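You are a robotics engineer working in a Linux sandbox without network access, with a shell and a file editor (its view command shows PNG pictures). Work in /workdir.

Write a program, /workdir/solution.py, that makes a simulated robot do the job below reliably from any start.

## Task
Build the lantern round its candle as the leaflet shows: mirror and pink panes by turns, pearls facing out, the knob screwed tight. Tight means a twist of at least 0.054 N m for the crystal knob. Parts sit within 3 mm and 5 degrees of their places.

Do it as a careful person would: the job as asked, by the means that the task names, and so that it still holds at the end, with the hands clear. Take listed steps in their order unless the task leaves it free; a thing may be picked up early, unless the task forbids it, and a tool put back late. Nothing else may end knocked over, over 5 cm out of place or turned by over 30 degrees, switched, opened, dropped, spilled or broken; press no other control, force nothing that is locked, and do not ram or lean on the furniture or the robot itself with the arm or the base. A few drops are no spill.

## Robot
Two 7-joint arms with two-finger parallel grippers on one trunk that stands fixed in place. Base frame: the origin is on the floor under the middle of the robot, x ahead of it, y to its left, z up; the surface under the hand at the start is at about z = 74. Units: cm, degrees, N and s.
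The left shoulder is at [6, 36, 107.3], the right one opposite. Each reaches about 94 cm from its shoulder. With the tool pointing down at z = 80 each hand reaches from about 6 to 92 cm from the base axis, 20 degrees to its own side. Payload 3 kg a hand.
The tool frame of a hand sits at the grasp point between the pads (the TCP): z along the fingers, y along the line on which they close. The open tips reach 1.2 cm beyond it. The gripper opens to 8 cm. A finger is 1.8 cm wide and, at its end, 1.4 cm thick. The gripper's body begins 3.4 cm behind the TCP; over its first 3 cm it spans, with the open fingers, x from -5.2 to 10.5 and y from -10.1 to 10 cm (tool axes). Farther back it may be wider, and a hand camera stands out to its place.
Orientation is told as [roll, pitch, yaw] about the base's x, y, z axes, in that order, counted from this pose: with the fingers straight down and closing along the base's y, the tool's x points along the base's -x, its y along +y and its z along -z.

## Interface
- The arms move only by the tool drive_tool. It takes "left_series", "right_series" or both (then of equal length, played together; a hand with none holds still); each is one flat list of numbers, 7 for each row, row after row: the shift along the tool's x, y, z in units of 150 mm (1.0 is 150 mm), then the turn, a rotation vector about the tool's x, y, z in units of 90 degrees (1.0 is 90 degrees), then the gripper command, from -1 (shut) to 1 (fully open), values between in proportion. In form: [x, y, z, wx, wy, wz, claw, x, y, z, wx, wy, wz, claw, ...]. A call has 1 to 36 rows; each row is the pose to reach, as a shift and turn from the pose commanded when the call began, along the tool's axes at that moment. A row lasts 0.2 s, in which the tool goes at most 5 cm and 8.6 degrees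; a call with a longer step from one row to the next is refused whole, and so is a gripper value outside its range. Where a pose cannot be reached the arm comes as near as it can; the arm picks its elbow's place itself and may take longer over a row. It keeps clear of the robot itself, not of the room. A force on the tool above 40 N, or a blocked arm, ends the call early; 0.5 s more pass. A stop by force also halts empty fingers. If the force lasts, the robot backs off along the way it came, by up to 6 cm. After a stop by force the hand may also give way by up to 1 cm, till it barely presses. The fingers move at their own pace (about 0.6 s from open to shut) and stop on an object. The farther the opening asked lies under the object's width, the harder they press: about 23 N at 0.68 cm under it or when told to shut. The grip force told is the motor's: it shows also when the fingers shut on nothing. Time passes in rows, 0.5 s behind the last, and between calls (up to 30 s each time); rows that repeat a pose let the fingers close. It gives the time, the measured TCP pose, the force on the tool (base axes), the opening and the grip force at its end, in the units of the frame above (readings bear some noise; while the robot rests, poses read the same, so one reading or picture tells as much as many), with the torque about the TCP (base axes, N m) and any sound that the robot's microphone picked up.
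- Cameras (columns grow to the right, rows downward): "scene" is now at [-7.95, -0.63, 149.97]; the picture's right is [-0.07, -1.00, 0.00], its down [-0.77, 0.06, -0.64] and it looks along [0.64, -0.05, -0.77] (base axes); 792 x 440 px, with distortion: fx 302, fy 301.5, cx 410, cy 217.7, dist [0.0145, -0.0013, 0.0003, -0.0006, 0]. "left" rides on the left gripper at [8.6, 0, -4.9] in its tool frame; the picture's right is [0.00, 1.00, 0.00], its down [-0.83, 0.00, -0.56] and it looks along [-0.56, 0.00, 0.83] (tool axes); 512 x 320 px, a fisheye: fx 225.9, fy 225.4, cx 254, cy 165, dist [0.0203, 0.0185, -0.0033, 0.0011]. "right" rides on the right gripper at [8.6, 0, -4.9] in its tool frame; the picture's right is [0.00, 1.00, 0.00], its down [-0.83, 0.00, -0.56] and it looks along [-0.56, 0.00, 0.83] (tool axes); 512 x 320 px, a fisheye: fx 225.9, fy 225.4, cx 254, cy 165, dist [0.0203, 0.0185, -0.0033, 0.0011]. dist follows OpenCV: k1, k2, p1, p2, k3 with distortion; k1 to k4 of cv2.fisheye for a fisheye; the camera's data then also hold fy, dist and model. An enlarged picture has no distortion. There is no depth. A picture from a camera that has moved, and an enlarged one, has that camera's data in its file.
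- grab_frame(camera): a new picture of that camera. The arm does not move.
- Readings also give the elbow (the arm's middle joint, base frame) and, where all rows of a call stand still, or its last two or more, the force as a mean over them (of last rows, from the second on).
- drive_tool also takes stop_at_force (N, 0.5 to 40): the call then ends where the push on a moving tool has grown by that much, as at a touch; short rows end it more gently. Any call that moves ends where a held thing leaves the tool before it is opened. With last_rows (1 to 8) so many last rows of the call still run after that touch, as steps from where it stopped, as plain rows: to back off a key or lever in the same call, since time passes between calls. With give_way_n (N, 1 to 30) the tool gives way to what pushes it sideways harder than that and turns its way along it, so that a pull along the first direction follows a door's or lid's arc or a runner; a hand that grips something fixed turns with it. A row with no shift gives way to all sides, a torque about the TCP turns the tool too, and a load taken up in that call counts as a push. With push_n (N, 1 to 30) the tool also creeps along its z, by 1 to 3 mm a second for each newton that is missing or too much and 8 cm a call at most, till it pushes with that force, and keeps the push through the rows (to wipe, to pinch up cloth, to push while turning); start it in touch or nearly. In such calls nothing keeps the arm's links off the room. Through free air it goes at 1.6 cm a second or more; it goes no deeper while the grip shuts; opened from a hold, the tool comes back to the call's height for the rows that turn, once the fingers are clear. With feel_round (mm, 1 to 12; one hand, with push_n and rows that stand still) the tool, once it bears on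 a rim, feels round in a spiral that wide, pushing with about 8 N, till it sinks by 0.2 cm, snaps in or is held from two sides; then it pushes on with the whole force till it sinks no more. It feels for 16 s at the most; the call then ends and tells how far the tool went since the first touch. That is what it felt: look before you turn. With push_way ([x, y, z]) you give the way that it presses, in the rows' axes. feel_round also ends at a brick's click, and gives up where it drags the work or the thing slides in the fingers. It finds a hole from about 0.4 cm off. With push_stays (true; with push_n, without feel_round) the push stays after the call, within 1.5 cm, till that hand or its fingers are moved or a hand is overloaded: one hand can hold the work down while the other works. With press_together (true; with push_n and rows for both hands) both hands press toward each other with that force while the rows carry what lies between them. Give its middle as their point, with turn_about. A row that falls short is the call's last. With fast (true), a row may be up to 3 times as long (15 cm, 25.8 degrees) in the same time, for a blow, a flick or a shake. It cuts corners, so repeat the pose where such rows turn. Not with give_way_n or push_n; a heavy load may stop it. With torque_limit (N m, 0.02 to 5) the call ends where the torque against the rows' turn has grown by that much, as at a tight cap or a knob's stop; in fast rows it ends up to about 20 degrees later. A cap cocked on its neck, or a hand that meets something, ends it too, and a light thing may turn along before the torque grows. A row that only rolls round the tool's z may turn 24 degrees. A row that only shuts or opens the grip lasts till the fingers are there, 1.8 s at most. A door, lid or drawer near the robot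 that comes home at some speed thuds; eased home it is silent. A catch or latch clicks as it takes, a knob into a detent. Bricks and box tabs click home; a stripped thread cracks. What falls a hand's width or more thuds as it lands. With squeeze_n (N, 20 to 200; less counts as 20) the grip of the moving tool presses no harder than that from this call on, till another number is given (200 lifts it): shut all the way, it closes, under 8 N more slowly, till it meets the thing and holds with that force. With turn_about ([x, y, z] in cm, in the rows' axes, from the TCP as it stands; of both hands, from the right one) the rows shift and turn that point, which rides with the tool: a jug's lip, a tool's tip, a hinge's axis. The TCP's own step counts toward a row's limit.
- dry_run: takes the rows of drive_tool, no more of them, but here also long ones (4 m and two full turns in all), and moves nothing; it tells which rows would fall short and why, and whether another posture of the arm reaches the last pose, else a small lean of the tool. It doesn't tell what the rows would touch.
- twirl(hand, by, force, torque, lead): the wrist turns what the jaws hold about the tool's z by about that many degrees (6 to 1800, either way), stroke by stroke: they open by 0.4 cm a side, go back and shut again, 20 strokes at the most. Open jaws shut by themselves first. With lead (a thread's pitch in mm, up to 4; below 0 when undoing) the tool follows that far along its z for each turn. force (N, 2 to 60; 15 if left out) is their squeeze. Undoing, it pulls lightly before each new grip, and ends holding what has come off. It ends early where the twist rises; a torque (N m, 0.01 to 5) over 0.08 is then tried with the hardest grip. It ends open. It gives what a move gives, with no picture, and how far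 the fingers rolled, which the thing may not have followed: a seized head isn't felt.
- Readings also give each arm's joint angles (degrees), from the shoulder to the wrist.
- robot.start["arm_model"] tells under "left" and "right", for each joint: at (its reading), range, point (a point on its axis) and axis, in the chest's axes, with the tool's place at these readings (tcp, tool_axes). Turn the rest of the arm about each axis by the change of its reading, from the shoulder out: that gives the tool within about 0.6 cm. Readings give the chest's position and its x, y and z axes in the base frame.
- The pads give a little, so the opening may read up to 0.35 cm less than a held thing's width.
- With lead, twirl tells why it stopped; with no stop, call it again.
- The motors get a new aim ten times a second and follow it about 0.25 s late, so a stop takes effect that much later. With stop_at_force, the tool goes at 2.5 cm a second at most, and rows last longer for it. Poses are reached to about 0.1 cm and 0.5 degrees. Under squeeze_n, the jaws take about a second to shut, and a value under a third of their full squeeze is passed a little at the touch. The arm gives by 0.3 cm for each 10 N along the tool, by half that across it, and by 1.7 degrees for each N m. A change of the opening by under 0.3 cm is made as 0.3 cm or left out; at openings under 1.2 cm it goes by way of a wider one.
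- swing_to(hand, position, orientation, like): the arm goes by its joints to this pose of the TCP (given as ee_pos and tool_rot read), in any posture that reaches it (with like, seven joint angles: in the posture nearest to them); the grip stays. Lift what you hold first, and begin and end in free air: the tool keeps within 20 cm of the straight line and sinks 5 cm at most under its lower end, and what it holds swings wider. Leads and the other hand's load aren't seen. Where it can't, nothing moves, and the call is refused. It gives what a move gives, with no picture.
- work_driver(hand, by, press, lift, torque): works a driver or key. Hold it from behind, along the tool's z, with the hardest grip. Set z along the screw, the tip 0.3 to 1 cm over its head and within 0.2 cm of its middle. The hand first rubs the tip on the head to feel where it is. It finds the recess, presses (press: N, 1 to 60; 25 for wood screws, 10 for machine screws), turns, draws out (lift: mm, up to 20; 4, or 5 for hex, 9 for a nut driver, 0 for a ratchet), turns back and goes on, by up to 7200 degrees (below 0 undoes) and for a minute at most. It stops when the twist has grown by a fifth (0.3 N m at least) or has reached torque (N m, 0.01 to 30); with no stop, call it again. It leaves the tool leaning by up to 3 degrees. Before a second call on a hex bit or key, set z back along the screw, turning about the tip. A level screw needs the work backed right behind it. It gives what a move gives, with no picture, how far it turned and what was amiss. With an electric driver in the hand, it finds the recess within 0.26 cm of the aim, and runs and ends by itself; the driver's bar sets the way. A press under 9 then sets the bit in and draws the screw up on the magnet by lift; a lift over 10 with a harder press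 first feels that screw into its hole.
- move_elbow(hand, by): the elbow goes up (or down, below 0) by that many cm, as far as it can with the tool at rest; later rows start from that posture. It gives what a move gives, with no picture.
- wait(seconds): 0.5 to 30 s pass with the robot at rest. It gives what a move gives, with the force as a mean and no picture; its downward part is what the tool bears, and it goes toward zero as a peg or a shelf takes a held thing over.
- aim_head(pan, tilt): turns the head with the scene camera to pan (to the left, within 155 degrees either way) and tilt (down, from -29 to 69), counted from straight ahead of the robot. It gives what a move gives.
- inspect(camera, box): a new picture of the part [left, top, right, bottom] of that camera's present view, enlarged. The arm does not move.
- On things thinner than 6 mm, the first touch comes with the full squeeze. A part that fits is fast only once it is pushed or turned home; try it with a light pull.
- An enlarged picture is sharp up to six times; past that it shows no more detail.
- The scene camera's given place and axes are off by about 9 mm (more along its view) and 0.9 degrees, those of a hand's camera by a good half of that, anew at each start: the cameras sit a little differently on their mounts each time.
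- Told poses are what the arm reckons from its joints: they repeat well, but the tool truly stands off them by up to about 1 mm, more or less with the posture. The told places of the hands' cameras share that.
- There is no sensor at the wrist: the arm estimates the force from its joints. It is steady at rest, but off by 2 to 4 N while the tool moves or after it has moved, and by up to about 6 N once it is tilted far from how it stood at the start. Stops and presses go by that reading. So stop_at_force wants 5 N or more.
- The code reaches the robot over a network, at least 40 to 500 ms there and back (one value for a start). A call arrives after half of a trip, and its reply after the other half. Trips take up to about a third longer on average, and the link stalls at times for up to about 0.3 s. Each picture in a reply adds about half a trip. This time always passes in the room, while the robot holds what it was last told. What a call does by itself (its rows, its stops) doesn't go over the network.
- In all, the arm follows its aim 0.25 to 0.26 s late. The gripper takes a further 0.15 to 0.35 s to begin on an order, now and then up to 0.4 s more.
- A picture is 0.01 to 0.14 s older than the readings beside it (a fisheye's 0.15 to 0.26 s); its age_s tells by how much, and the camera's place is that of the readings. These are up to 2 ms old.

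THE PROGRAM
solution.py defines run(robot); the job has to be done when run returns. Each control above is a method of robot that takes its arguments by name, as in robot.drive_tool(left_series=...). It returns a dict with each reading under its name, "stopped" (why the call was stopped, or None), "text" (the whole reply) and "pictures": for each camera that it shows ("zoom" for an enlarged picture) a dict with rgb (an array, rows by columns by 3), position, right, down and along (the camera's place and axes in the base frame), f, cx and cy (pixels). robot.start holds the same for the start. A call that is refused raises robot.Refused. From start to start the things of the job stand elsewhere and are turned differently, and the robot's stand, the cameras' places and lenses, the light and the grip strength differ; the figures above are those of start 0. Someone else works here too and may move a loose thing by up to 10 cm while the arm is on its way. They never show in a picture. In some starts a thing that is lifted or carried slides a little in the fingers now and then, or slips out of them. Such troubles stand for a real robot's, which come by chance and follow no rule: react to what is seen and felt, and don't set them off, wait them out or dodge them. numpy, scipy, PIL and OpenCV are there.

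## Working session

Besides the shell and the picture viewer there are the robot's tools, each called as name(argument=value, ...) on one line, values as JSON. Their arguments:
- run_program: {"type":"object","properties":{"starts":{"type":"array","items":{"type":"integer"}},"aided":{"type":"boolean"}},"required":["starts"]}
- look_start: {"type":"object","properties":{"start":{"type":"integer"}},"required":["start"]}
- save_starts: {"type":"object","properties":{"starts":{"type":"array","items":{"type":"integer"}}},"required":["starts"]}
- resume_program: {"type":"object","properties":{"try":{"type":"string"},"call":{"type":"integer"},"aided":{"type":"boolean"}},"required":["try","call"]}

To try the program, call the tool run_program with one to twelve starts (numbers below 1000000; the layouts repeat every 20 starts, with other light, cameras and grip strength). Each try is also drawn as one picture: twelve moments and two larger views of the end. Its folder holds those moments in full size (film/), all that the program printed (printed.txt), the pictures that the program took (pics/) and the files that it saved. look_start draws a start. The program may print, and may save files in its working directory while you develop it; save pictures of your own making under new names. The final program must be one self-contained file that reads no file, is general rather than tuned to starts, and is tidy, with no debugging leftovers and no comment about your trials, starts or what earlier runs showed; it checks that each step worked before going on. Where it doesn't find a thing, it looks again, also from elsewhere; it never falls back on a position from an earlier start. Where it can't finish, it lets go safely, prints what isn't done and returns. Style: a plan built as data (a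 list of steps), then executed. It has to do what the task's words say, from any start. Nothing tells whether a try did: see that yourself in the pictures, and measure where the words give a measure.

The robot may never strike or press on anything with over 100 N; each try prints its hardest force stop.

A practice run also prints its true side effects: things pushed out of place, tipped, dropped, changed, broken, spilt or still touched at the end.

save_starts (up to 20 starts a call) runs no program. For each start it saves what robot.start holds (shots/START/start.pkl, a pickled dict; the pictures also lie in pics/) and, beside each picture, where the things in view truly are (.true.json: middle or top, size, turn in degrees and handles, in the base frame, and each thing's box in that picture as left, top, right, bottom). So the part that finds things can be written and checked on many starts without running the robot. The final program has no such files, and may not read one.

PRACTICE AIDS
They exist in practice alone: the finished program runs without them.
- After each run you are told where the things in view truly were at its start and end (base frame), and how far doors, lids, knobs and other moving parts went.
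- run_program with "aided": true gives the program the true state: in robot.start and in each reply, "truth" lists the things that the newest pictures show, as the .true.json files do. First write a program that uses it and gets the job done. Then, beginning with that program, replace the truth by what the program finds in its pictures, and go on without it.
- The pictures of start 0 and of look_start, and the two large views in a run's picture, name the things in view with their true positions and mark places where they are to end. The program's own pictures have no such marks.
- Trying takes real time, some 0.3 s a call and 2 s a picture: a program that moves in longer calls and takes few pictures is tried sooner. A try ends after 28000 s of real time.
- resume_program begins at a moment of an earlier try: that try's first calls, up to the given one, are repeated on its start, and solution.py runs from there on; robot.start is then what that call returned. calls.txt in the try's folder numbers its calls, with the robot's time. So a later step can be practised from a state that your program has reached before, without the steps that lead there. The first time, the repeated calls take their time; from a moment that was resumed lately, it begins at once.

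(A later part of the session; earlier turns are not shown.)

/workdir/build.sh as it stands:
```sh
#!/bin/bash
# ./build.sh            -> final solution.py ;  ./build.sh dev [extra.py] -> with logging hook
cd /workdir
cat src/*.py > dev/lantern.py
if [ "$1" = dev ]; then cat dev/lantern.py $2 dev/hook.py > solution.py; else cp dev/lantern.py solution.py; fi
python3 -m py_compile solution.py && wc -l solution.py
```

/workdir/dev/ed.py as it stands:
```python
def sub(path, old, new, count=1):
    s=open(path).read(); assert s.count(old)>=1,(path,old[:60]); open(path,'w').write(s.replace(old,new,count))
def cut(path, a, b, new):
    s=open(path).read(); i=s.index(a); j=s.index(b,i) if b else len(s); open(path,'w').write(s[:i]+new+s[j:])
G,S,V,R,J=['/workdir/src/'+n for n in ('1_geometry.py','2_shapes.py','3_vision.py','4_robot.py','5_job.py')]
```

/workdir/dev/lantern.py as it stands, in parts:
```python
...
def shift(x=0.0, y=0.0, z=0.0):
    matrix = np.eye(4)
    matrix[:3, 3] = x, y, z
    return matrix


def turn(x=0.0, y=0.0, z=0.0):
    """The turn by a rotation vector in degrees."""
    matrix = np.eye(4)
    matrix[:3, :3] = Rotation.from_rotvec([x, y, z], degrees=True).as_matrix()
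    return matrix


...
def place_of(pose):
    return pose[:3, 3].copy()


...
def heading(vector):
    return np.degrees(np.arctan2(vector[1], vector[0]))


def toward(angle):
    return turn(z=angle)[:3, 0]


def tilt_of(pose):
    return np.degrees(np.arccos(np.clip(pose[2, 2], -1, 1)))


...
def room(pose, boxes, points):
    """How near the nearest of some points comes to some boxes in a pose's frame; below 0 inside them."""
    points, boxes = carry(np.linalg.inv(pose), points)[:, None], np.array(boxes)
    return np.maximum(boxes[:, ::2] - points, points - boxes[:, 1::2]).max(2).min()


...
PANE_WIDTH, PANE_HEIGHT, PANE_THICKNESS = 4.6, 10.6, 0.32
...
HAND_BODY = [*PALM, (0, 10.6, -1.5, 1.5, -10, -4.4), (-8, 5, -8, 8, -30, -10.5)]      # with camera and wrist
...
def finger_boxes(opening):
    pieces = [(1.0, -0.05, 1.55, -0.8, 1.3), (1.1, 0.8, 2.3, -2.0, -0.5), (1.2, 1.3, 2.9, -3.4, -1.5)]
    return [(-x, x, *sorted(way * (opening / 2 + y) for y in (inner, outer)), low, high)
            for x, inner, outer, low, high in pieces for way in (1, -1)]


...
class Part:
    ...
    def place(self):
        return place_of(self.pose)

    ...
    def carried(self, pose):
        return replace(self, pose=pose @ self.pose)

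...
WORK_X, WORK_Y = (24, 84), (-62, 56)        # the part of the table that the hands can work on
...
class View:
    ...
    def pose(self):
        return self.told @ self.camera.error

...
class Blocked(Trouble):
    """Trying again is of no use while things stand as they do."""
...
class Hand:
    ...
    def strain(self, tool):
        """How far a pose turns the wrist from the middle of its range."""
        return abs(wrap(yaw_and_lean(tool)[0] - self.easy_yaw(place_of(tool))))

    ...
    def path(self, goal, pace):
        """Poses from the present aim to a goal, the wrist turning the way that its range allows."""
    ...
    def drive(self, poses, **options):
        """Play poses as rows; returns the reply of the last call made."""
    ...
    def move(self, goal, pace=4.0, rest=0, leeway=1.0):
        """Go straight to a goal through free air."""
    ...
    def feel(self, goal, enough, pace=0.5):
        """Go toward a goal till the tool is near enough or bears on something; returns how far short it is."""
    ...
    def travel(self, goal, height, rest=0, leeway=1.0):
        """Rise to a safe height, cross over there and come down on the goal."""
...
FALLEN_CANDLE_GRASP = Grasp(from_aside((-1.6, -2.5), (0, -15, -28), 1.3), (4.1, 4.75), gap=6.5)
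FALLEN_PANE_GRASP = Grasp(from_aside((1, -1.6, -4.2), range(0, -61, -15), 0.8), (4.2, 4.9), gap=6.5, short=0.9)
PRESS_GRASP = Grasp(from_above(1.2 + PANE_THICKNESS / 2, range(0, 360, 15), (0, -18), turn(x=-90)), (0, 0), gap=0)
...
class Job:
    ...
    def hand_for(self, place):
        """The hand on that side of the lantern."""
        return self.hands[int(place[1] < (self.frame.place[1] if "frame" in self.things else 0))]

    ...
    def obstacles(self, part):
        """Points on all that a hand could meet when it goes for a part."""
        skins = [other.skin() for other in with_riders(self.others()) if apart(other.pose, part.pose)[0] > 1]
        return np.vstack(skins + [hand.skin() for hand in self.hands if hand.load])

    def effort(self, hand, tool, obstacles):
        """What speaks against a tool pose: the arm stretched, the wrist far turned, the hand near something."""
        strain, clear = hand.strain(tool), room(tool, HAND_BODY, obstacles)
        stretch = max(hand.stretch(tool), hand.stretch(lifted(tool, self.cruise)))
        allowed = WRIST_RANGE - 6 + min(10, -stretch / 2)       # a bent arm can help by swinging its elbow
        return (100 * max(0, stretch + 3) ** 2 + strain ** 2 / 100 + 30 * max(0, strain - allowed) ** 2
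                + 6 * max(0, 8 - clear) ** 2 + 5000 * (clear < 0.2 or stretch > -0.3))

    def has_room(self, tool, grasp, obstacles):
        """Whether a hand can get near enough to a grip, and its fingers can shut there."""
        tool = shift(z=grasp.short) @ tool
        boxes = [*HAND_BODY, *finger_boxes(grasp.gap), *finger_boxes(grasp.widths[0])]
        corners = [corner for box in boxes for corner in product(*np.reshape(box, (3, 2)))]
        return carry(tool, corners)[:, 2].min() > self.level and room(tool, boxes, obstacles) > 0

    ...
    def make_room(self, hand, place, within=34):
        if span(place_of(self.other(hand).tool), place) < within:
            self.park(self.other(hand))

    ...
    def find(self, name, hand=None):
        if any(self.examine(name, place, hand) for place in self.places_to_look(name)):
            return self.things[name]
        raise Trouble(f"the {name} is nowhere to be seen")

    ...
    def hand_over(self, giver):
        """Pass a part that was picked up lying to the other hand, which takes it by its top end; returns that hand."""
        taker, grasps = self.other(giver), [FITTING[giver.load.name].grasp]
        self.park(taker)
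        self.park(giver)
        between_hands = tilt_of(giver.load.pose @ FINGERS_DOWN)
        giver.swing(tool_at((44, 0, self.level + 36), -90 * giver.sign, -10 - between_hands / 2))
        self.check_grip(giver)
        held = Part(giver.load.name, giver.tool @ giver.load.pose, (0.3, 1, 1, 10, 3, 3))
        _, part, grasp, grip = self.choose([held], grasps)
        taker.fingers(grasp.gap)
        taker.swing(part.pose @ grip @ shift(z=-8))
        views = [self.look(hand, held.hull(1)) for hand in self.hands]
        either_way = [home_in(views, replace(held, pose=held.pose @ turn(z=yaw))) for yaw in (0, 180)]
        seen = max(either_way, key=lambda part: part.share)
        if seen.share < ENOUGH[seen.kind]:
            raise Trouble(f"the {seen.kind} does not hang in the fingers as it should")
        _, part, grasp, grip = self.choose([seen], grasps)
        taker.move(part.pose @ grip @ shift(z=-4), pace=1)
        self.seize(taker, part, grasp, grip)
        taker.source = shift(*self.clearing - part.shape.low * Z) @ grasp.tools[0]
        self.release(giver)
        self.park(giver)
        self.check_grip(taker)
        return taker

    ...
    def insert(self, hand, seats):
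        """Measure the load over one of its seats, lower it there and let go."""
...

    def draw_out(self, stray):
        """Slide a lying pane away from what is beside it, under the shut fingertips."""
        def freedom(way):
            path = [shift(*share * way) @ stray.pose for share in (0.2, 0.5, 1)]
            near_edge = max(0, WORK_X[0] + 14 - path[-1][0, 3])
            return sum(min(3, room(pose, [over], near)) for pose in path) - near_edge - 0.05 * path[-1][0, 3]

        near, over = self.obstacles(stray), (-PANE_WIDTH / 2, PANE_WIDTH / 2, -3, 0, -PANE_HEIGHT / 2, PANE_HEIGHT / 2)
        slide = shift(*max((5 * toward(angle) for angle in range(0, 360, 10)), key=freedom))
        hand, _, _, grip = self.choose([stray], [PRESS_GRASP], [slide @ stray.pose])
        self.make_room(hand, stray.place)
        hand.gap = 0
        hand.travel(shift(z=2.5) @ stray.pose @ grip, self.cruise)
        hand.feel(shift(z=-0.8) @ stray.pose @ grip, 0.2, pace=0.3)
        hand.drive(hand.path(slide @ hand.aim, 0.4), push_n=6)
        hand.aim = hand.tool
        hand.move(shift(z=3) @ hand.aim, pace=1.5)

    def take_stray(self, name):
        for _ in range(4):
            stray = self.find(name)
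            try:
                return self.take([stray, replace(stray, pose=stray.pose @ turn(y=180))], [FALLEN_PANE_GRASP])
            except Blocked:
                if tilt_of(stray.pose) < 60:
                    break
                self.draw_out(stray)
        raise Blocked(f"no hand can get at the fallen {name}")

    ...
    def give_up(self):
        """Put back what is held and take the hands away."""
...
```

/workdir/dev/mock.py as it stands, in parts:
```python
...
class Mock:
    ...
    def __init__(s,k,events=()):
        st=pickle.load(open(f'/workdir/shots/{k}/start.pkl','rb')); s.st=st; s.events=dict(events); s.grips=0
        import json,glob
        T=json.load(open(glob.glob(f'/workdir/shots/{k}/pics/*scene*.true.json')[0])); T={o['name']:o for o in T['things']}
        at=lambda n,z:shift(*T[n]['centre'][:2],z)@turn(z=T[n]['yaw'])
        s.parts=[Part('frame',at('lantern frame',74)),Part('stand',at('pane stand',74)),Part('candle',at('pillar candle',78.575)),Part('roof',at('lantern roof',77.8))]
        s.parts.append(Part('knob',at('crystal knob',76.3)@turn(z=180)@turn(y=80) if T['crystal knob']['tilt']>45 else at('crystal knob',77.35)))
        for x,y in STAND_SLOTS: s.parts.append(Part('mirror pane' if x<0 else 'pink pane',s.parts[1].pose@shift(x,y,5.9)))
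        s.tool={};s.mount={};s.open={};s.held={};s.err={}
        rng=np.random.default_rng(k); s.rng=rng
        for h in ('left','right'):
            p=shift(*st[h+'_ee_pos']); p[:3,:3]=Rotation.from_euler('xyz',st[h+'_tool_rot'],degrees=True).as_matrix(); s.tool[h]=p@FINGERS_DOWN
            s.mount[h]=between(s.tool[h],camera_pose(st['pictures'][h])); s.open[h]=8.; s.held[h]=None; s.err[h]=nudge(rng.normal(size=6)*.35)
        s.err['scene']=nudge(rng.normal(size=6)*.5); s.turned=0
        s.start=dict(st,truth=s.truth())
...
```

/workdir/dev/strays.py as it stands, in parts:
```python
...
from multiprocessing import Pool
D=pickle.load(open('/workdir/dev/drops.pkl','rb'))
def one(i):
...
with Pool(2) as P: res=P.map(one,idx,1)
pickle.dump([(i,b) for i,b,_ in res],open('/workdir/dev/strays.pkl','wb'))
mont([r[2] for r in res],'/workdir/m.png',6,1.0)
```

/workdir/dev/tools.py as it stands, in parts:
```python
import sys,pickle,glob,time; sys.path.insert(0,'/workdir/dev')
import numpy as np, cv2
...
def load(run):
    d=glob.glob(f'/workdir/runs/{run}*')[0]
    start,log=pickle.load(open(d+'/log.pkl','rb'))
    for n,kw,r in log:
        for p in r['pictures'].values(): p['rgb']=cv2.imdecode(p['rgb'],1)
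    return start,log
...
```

View /workdir/m.png

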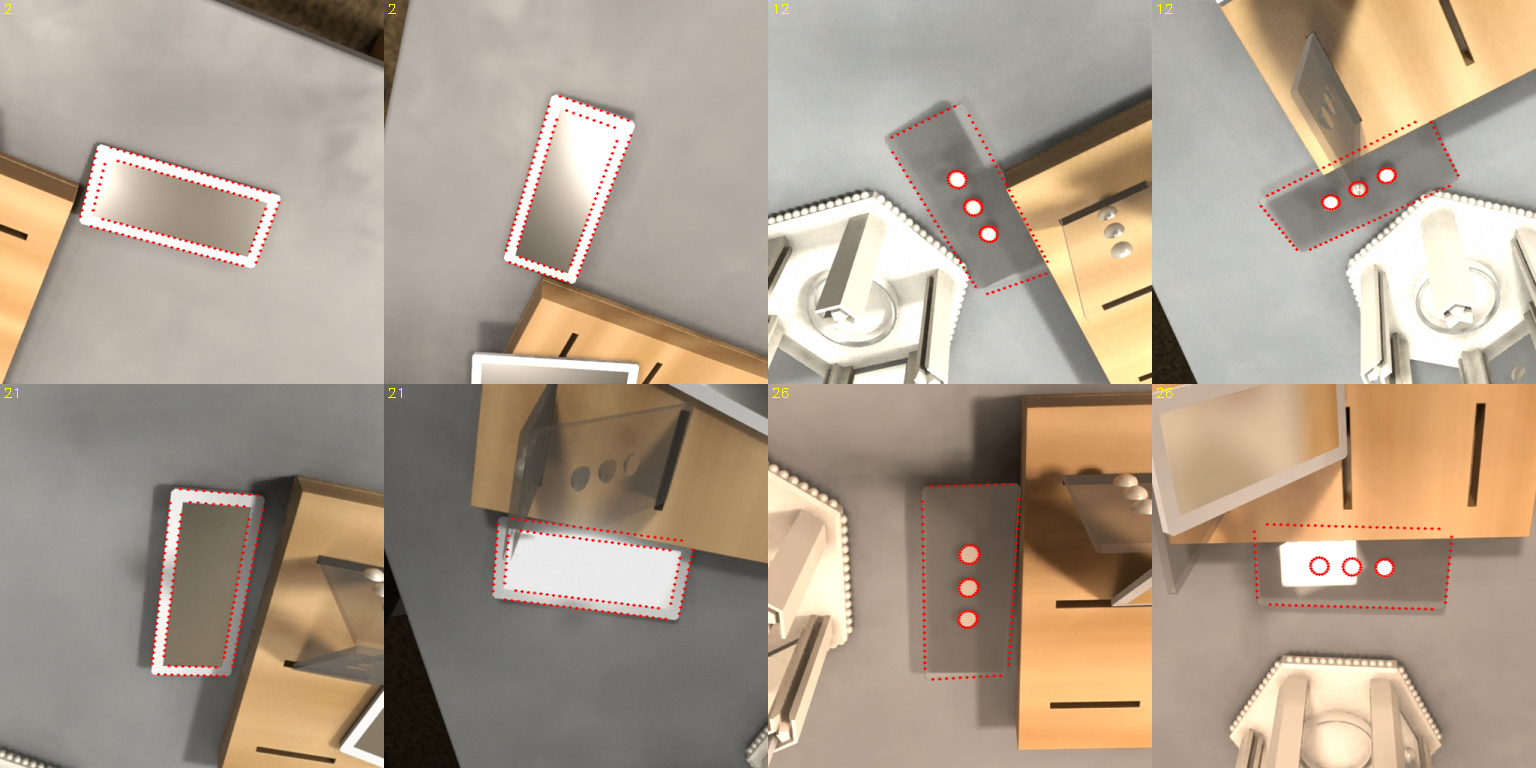

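```bash
cd /workdir; cat > /tmp/e.py <<'EOF'
import sys; sys.path.insert(0,'dev')
from ed import *
sub(J,'''            stray = self.find(name)
            try:''','''            stray = self.find(name)     # on its pearls it lies askew, but the jaws have to stay level
            stray = replace(stray, pose=stray.pose @ turn(z=heading(stray.pose[2]) + 90))
            try:''')
sub(J,'range(0, -61, -15), 0.8), (4.2, 4.9), gap=6.5, short=0.9)','range(0, -61, -15), 1.0), (4.2, 4.9), gap=6.5, short=1.1)')
sub(J,'(0.3, 1, 1, 10, 3, 3))','(0.5, 1, 1, 10, 10, 10))')
EOF
python3 /tmp/e.py; ./build.sh dev dev/trace.py; cat > dev/reach.py <<'EOF'
import sys,os; sys.path.insert(0,'/workdir/dev')
from tools import *
D=pickle.load(open('/workdir/dev/drops.pkl','rb')); R=pickle.load(open('/workdir/dev/strays.pkl','rb'))
class Rb:
    def __init__(s,k): s.start=pickle.load(open(f'/workdir/shots/{k}/start.pkl','rb'))
class Done(Exception): pass
for i,best in R:
    run,n,pics,things,level,at,o=D[i]
    p=min(best,key=lambda p:np.linalg.norm(p.place-o['centre']))
    if np.linalg.norm(p.place-o['centre'])>1: print(i,'not found'); continue
    roll=heading(p.pose[2])+90; p0=p; p=replace(p,pose=p.pose@turn(z=roll)); assert abs(p.pose[2,0])<1e-6
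    print(i,o['name'][:4],o['tilt'],f'roll {roll:.0f} z {p.place[2]-level:.1f}',end=': ')
    for empty in (False,True):
        p=replace(p0,pose=p0.pose@turn(z=roll))
        job=Job(Rb(0)); job.level=level; job.things={t.kind:replace(t,riders=() if empty and t.kind=='stand' else t.riders) for t in things}
        ch=job.choose; got={}; ok=False
        def spy(parts,grasps,goals=()):
            got['goal']=goals[0]; got['c']=ch(parts,grasps,goals); raise Done
        for k in range(4):
            try:
                hand,part,grasp,grip=ch([p,replace(p,pose=p.pose@turn(y=180))],[FALLEN_PANE_GRASP]); t=part.pose@grip
                k=[j for j,g in enumerate(grasp.tools) if g is grip][0]; near=job.obstacles(p); ok=True
                print(f'{hand.side} along {(1,-1.6,-4.2)[k//5]} pitch {-15*(k%5)} lean {180-tilt_of(t):.0f} strain {hand.strain(t):.0f} body {room(t,HAND_BODY,near):.1f} fingers {room(t,finger_boxes(6.5),near):.1f} ',end=''); break
            except Blocked: pass
            job.choose=spy
            if tilt_of(p.pose)<60: print('BLOCKED',end=' || '); break
            try: job.draw_out(p)
            except Done: pass
            except Blocked: print('BLOCKED',end=' || '); break
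            h,_,_,g=got['c']; near=job.obstacles(p)
            print((place_of(got['goal'])-p.place)[:2].round(),f'lean {180-tilt_of(p.pose@g):.0f} body {room(p.pose@g,HAND_BODY,near):.1f}/{room(got["goal"]@g,HAND_BODY,near):.1f}',end=' | '); p=replace(p,pose=got['goal'])
        if ok: break
    print()
EOF
python3 dev/reach.py
```

```text
1707 solution.py
0 mirr 39 roll 18 z 6.5: BLOCKED || left along -1.6 pitch -45 lean 7 strain 88 body 7.7 fingers 3.7 
1 not found
2 mirr 90 roll -10 z 0.5: left along -4.2 pitch 0 lean 1 strain 44 body 4.6 fingers 8.8 
4 mirr 90 roll 0 z 0.2: left along -4.2 pitch 0 lean 0 strain 73 body 1.1 fingers 2.1 
7 pink 105 roll 3 z 0.5: left along -4.2 pitch -15 lean 1 strain 94 body 2.9 fingers 1.2 
8 mirr 90 roll -9 z 0.6: [-5. -2.] lean 18 body 0.3/1.4 | [-5.  0.] lean 0 body 2.3/2.4 | left along -4.2 pitch 0 lean 0 strain 34 body 1.9 fingers 5.1 
9 pink 37 roll -6 z 6.9: left along -1.6 pitch -45 lean 8 strain 70 body 0.9 fingers 1.0 
10 not found
11 mirr 36 roll 0 z 7.4: left along -4.2 pitch -60 lean 6 strain 82 body 3.2 fingers 0.5 
12 pink 90 roll 9 z 0.7: left along -4.2 pitch -30 lean 32 strain 103 body 0.4 fingers 0.2 
13 mirr 90 roll 0 z 0.1: [ 5. -1.] lean 0 body 0.8/0.6 | left along -4.2 pitch -15 lean 15 strain 85 body 0.6 fingers -0.6 
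14 not found
15 mirr 85 roll 2 z 0.7: [ 5. -1.] lean 15 body 1.7/2.2 | left along -4.2 pitch 0 lean 5 strain 39 body 1.8 fingers 0.6 
16 mirr 90 roll 0 z 2.7: left along 1 pitch 0 lean 0 strain 41 body 1.6 fingers -0.6 
17 pink 37 roll 7 z 6.7: left along -1.6 pitch -45 lean 8 strain 52 body 0.7 fingers 0.8 
19 mirr 90 roll 0 z 3.1: left along -4.2 pitch -15 lean 15 strain 153 body 0.8 fingers -0.4 
20 pink 37 roll 6 z 6.8: left along -1.6 pitch -45 lean 8 strain 49 body 0.8 fingers 0.7 
21 mirr 90 roll -9 z 0.6: [ 2. -4.] lean 0 body 1.3/2.7 | left along 1 pitch 0 lean 0 strain 65 body 1.2 fingers 0.1 
22 mirr 17 roll -3 z 7.1: left along -4.2 pitch -60 lean 13 strain 62 body 2.8 fingers 1.1 
23 pink 75 roll -8 z 1.8: left along -4.2 pitch -30 lean 15 strain 60 body 0.5 fingers -0.4 
24 mirr 109 roll 0 z 1.8: left along 1 pitch -15 lean 4 strain 116 body 2.2 fingers 2.3 
25 mirr 34 roll -1 z 7.4: left along -1.6 pitch -60 lean 4 strain 66 body 1.0 fingers 0.1 
26 pink 90 roll -8 z 0.3: [-5. -2.] lean 1 body 0.4/-0.6 | [-5.  0.] lean 1 body 0.9/-2.2 | left along -4.2 pitch -15 lean 16 strain 79 body 2.4 fingers 3.2 
28 pink 104 roll -3 z 1.3: left along 1 pitch -15 lean 1 strain 110 body 3.0 fingers 4.5 
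```

```bash
cd /workdir; cat > /tmp/e.py <<'EOF'
import sys; sys.path.insert(0,'dev')
from ed import *
cut(J,'    def draw_out(','    def take_stray(','''    def way_out(self, hand, stray):
        """The tool pose and the shift with which a lying pane is best slid away from what is beside it."""
        def freedom(way):
            path = [shift(*share * way) @ stray.pose for share in (0.2, 0.5, 1)]
            near_edge = max(0, WORK_X[0] + 14 - path[-1][0, 3])
            return sum(min(3, room(pose, [over], near)) for pose in path) - near_edge - 0.05 * path[-1][0, 3]

        near, over = self.obstacles(stray), (-PANE_WIDTH / 2, PANE_WIDTH / 2, -3, 0, -PANE_HEIGHT / 2, PANE_HEIGHT / 2)
        for way in sorted((5 * toward(angle) for angle in range(0, 360, 10)), key=freedom)[:-9:-1]:
            swept = np.vstack([near - share * way for share in np.linspace(0, 1, 4)])
            tools = [tool for tool in stray.pose @ PRESS_GRASP.tools if self.has_room(tool, PRESS_GRASP, swept)]
            if tools and tilt_of(stray.pose) > 60:
                return min(tools, key=lambda tool: self.effort(hand, tool, swept)), shift(*way)
        raise Blocked(f"no hand can get at the {stray.kind}")

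    def draw_out(self, stray):
        hand = self.hand_for(stray.place)
        tool, slide = self.way_out(hand, stray)
        self.make_room(hand, stray.place)
        hand.gap = 0
        hand.travel(shift(z=2.5) @ tool, self.cruise)
        if hand.feel(shift(z=-0.8) @ tool, 0.2, pace=0.3) < 1.6:
            hand.drive(hand.path(slide @ hand.aim, 0.4), push_n=6)
        hand.aim = hand.tool
        hand.move(shift(z=3) @ hand.aim, pace=1.5)

''')
sub(J,'''                if tilt_of(stray.pose) < 60:
                    break
''','')
sub(J,'raise Blocked(f"no hand can get at the fallen {name}")','raise Blocked(f"the fallen {name} does not come free")')
cut('/workdir/dev/reach.py','            job.choose=spy','        if ok','''            try: t,slide=job.way_out(job.hand_for(p.place),p)
            except Blocked: print('BLOCKED',end=' || '); break
            near=job.obstacles(p)
            print(place_of(slide)[:2].round(),f'lean {180-tilt_of(t):.0f} body {room(t,HAND_BODY,near):.1f}/{room(slide@t,HAND_BODY,near):.1f}',end=' | '); p=p.carried(slide)
''')
EOF
python3 /tmp/e.py; ./build.sh dev dev/trace.py; time python3 dev/reach.py | grep '|'
```

```text
1713 solution.py
0 mirr 39 roll 18 z 6.5: BLOCKED || left along -1.6 pitch -45 lean 7 strain 88 body 7.7 fingers 3.7 
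8 mirr 90 roll -9 z 0.6: [-5. -2.] lean 18 body 0.3/1.4 | [-5.  0.] lean 0 body 2.3/2.4 | left along -4.2 pitch 0 lean 0 strain 34 body 1.9 fingers 5.1 
13 mirr 90 roll 0 z 0.1: [5. 1.] lean 18 body 0.3/0.1 | [ 4. -3.] lean 18 body 1.1/1.4 | left along -1.6 pitch 0 lean 0 strain 83 body 1.1 fingers 2.5 
15 mirr 85 roll 2 z 0.7: [ 5. -1.] lean 15 body 1.7/2.2 | left along -4.2 pitch 0 lean 5 strain 39 body 1.8 fingers 0.6 
21 mirr 90 roll -9 z 0.6: [ 3. -4.] lean 0 body 1.3/1.4 | left along 1 pitch 0 lean 0 strain 65 body 1.2 fingers 0.1 
26 pink 90 roll -8 z 0.3: [ 5. -2.] lean 1 body 0.7/0.3 | [ 5. -1.] lean 17 body 1.2/1.2 | left along 1 pitch 0 lean 1 strain 67 body 1.2 fingers 0.8 
real	0m12.325s
user	0m10.916s
sys	0m1.588s
```

```bash
cd /workdir; cat >> dev/x_drop.py <<'EOF'
_perform2 = perform
def perform(job, step):
    if not _perform2(job, replace(step, tries=3)):
        print('FAILED', step.text); job.give_up(); job.fitter = None
        if 'pane' in step.text: raise SystemError('stop here')
    return True
_places = Job.places_to_look
Job.places_to_look = lambda job, name: __import__('itertools').islice(_places(job, name), 3)
EOF
cat dev/trace.py dev/x_drop.py > /tmp/x.py; cat >> /tmp/x.py <<'EOF'
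DROP = ('candle', 'pane')
PLAN = PLAN[:5] + [PLAN[7]]
EOF
./build.sh dev /tmp/x.py
```

```text
1750 solution.py
```

run_program(starts=[84,85,86,87,88,89], aided=true)

```text
start 84: the program ran to its end; ended at 458 s after 244 calls; force stops 0; side effects: none; picture: runs/019_start84/film.png
truly, at the start (base frame, cm): lantern frame middle [48.7, 1.0, 79.0], turned 96.0 degrees; pillar candle middle [44.3, -23.8, 79.3], turned 17.0 degrees; mirror pane middle [52.9, 26.8, 79.9], turned -72.0 degrees; pink pane middle [55.3, 19.2, 79.9], turned -72.0 degrees; mirror pane middle [47.2, 25.0, 79.9], turned -72.0 degrees; pink pane middle [49.6, 17.4, 79.9], turned -72.0 degrees; mirror pane middle [41.5, 23.2, 79.9], turned -72.0 degrees; pink pane middle [43.9, 15.6, 79.9], turned -72.0 degrees; lantern roof middle [58.3, -17.5, 78.5], turned 35.0 degrees; crystal knob middle [41.6, -33.7, 76.2], turned -33.0 degrees; pane stand middle [48.6, 21.3, 75.3], turned -72.0 degrees; lantern leaflet middle [78.6, 30.7, 87.3], turned -88.0 degrees; roof stand middle [49.5, -27.0, 74.9], turned -90.0 degrees
truly, at the end (base frame, cm): lantern frame middle [48.7, 1.0, 79.0], turned 96.0 degrees; pillar candle middle [41.6, -23.2, 77.3], turned -158.0 degrees; mirror pane middle [53.8, 9.6, 77.3], turned 178.0 degrees; pink pane middle [55.3, 19.2, 79.9], turned -72.0 degrees; mirror pane middle [47.2, 25.0, 79.9], turned -72.0 degrees; pink pane middle [49.6, 17.4, 79.9], turned -72.0 degrees; mirror pane middle [41.5, 23.2, 79.9], turned -72.0 degrees; pink pane middle [43.8, 15.6, 79.9], turned -73.0 degrees; lantern roof middle [58.4, -17.5, 78.5], turned 35.0 degrees; crystal knob middle [41.6, -33.7, 76.2], turned -33.0 degrees; roof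 stand middle [49.5, -27.0, 74.9], turned -90.0 degrees; pane stand middle [48.6, 21.3, 75.3], turned -72.0 degrees

start 85: the program ran to its end; ended at 324 s after 205 calls; force stops 0; side effects: none; picture: runs/019_start85/film.png
truly, at the start (base frame, cm): lantern frame middle [58.9, -2.7, 79.0], turned 177.0 degrees; pillar candle middle [52.6, -21.2, 79.3], turned -117.0 degrees; mirror pane middle [60.3, 28.4, 79.9], turned -63.0 degrees; pink pane middle [63.9, 21.3, 79.9], turned -63.0 degrees; mirror pane middle [54.9, 25.7, 79.9], turned -63.0 degrees; pink pane middle [58.6, 18.6, 79.9], turned -63.0 degrees; mirror pane middle [49.6, 23.0, 79.9], turned -63.0 degrees; pink pane middle [53.2, 15.8, 79.9], turned -63.0 degrees; lantern roof middle [68.0, -23.8, 78.7], turned 3.0 degrees; crystal knob middle [50.6, -31.9, 76.8], turned -98.0 degrees; pane stand middle [56.9, 22.2, 75.3], turned -63.0 degrees; roof stand middle [58.7, -28.0, 74.9], turned -98.0 degrees; lantern leaflet middle [93.9, 25.7, 87.3], turned -94.0 degrees
truly, at the end (base frame, cm): lantern frame middle [58.9, -2.7, 79.0], turned 177.0 degrees; pillar candle middle [58.9, -2.7, 79.5], turned -119.0 degrees; mirror pane middle [57.6, 27.1, 80.6], turned -63.0 degrees; pink pane middle [63.9, 21.3, 79.9], turned -63.0 degrees; mirror pane middle [54.7, 25.6, 79.9], turned -63.0 degrees; pink pane middle [58.6, 18.6, 79.9], turned -63.0 degrees; mirror pane middle [49.6, 23.0, 79.9], turned -63.0 degrees; pink pane middle [53.2, 15.9, 79.9], turned -63.0 degrees; lantern roof middle [68.0, -23.8, 78.7], turned 3.0 degrees; crystal knob middle [50.6, -31.9, 76.8], turned -98.0 degrees; roof stand middle [58.7, -28.0, 74.9], turned -98.0 degrees

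start 86: the program ran to its end; ended at 1195 s after 585 calls; force stops 1, the hardest at 59 N; side effects: none; picture: runs/019_start86/film.png
truly, at the start (base frame, cm): lantern frame middle [67.7, 7.7, 79.0], turned -136.0 degrees; pillar candle middle [52.7, -12.1, 79.3], turned -92.0 degrees; mirror pane middle [63.2, 38.3, 79.9], turned -91.0 degrees; pink pane middle [63.0, 30.3, 79.9], turned -91.0 degrees; mirror pane middle [57.2, 38.4, 79.9], turned -91.0 degrees; pink pane middle [57.0, 30.4, 79.9], turned -91.0 degrees; mirror pane middle [51.2, 38.5, 79.9], turned -91.0 degrees; pink pane middle [51.0, 30.5, 79.9], turned -91.0 degrees; lantern roof middle [67.1, -13.3, 78.8], turned 141.0 degrees; crystal knob middle [52.3, -18.5, 76.2], turned -19.0 degrees; pane stand middle [57.3, 34.4, 75.3], turned -91.0 degrees; roof stand middle [60.1, -16.4, 74.9], turned -92.0 degrees
truly, at the end (base frame, cm): lantern frame middle [67.7, 7.7, 79.0], turned -136.0 degrees; pillar candle middle [68.4, 9.9, 80.3], turned -30.0 degrees; mirror pane middle [72.5, 8.9, 80.5], turned 104.0 degrees; pink pane middle [66.4, 5.9, 80.1], turned -37.0 degrees; mirror pane middle [57.1, 38.4, 79.9], turned -91.0 degrees; pink pane middle [57.0, 30.4, 79.9], turned -91.0 degrees; mirror pane middle [51.1, 38.5, 79.9], turned -91.0 degrees; pink pane middle [51.0, 30.5, 79.9], turned -91.0 degrees; lantern roof middle [67.1, -13.3, 78.8], turned 141.0 degrees; crystal knob middle [52.3, -18.5, 76.2], turned -19.0 degrees; pane stand middle [57.2, 34.4, 75.3], turned -91.0 degrees

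start 87: the program ran to its end; ended at 672 s after 397 calls; force stops 0; side effects: none; picture: runs/019_start87/film.png
truly, at the start (base frame, cm): lantern frame middle [51.3, 1.3, 79.0], turned 117.0 degrees; pillar candle middle [36.5, -18.3, 79.3], turned -89.0 degrees; mirror pane middle [48.5, 28.4, 79.9], turned -109.0 degrees; pink pane middle [45.9, 20.9, 79.9], turned -109.0 degrees; mirror pane middle [42.8, 30.4, 79.9], turned -109.0 degrees; pink pane middle [40.2, 22.8, 79.9], turned -109.0 degrees; mirror pane middle [37.1, 32.4, 79.9], turned -109.0 degrees; pink pane middle [34.5, 24.8, 79.9], turned -109.0 degrees; lantern roof middle [53.1, -17.0, 78.7], turned -15.0 degrees; crystal knob middle [40.8, -24.0, 76.2], turned 173.0 degrees; pane stand middle [41.7, 26.6, 75.3], turned -109.0 degrees; lantern leaflet middle [78.7, 20.9, 87.3], turned -88.0 degrees; roof stand middle [44.0, -22.2, 74.9], turned -89.0 degrees
truly, at the end (base frame, cm): lantern frame middle [51.3, 1.3, 79.0], turned 117.0 degrees; pillar candle middle [51.4, 1.2, 79.5], turned -105.0 degrees; mirror pane middle [47.6, 26.4, 79.3], turned -105.0 degrees; pink pane middle [46.0, 20.8, 79.9], turned -109.0 degrees; mirror pane middle [42.8, 30.4, 79.9], turned -109.0 degrees; pink pane middle [40.2, 22.8, 79.9], turned -109.0 degrees; mirror pane middle [37.1, 32.4, 79.9], turned -109.0 degrees; pink pane middle [34.5, 24.8, 79.9], turned -109.0 degrees; lantern roof middle [53.1, -17.0, 78.7], turned -15.0 degrees; crystal knob middle [40.8, -24.0, 76.2], turned 173.0 degrees; pane stand middle [41.7, 26.6, 75.3], turned -109.0 degrees; roof stand middle [44.0, -22.2, 74.9], turned -89.0 degrees

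start 88: the program ran to its end; ended at 1097 s after 545 calls; force stops 0; side effects: ml candle on the floor; picture: runs/019_start88/film.png
truly, at the start (base frame, cm): lantern frame middle [58.3, -8.0, 79.0], turned 108.0 degrees; pillar candle middle [50.8, -28.7, 79.3], turned -86.0 degrees; mirror pane middle [63.5, 15.4, 79.9], turned -98.0 degrees; pink pane middle [62.3, 7.4, 79.9], turned -98.0 degrees; mirror pane middle [57.5, 16.2, 79.9], turned -98.0 degrees; pink pane middle [56.4, 8.3, 79.9], turned -98.0 degrees; mirror pane middle [51.6, 17.0, 79.9], turned -98.0 degrees; pink pane middle [50.5, 9.1, 79.9], turned -98.0 degrees; lantern roof middle [65.1, -38.3, 78.8], turned -37.0 degrees; crystal knob middle [52.3, -39.8, 76.2], turned 170.0 degrees; roof stand middle [58.6, -32.2, 74.9], turned -86.0 degrees; pane stand middle [57.1, 12.2, 75.3], turned -98.0 degrees; lantern leaflet middle [89.8, 12.5, 87.3], turned -78.0 degrees
truly, at the end (base frame, cm): lantern frame middle [58.3, -8.0, 79.0], turned 108.0 degrees; pillar candle middle [11.0, -65.2, 2.3], turned -97.0 degrees; mirror pane middle [63.3, 15.4, 79.9], turned -98.0 degrees; pink pane middle [62.3, 7.4, 79.9], turned -98.0 degrees; mirror pane middle [57.5, 16.2, 79.9], turned -98.0 degrees; pink pane middle [56.4, 8.3, 79.9], turned -98.0 degrees; mirror pane middle [51.6, 17.0, 79.9], turned -98.0 degrees; pink pane middle [50.5, 9.1, 79.9], turned -98.0 degrees; lantern roof middle [65.1, -38.3, 78.8], turned -37.0 degrees; crystal knob middle [52.3, -39.8, 76.2], turned 170.0 degrees; roof stand middle [58.6, -32.2, 74.9], turned -86.0 degrees

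start 89: the program ran to its end; ended at 799 s after 364 calls; force stops 0; side effects: none; picture: runs/019_start89/film.png
truly, at the start (base frame, cm): lantern frame middle [58.0, 1.8, 79.0], turned -33.0 degrees; pillar candle middle [51.4, -26.8, 79.3], turned 152.0 degrees; mirror pane middle [62.9, 28.7, 79.9], turned -83.0 degrees; pink pane middle [63.8, 20.8, 79.9], turned -83.0 degrees; mirror pane middle [56.9, 28.0, 79.9], turned -83.0 degrees; pink pane middle [57.9, 20.1, 79.9], turned -83.0 degrees; mirror pane middle [51.0, 27.3, 79.9], turned -83.0 degrees; pink pane middle [51.9, 19.4, 79.9], turned -83.0 degrees; lantern roof middle [65.8, -27.4, 78.8], turned -27.0 degrees; crystal knob middle [52.9, -33.4, 76.8], turned -81.0 degrees; pane stand middle [57.6, 24.1, 75.3], turned -83.0 degrees; roof stand middle [59.5, -27.3, 74.9], turned -81.0 degrees
truly, at the end (base frame, cm): lantern frame middle [58.0, 1.8, 79.0], turned -33.0 degrees; pillar candle middle [58.1, 1.7, 79.5], turned 179.0 degrees; mirror pane middle [52.1, 9.7, 76.3], turned -59.0 degrees; pink pane middle [63.8, 20.8, 79.9], turned -83.0 degrees; mirror pane middle [56.9, 28.0, 79.9], turned -83.0 degrees; pink pane middle [57.9, 20.1, 79.9], turned -83.0 degrees; mirror pane middle [51.0, 27.3, 79.9], turned -83.0 degrees; pink pane middle [51.9, 19.4, 79.9], turned -83.0 degrees; lantern roof middle [65.8, -27.4, 78.8], turned -27.0 degrees; crystal knob middle [52.9, -33.4, 76.8], turned -81.0 degrees; roof stand middle [59.5, -27.3, 74.9], turned -81.0 degrees; pane stand middle [57.6, 24.1, 75.3], turned -83.0 degrees
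```

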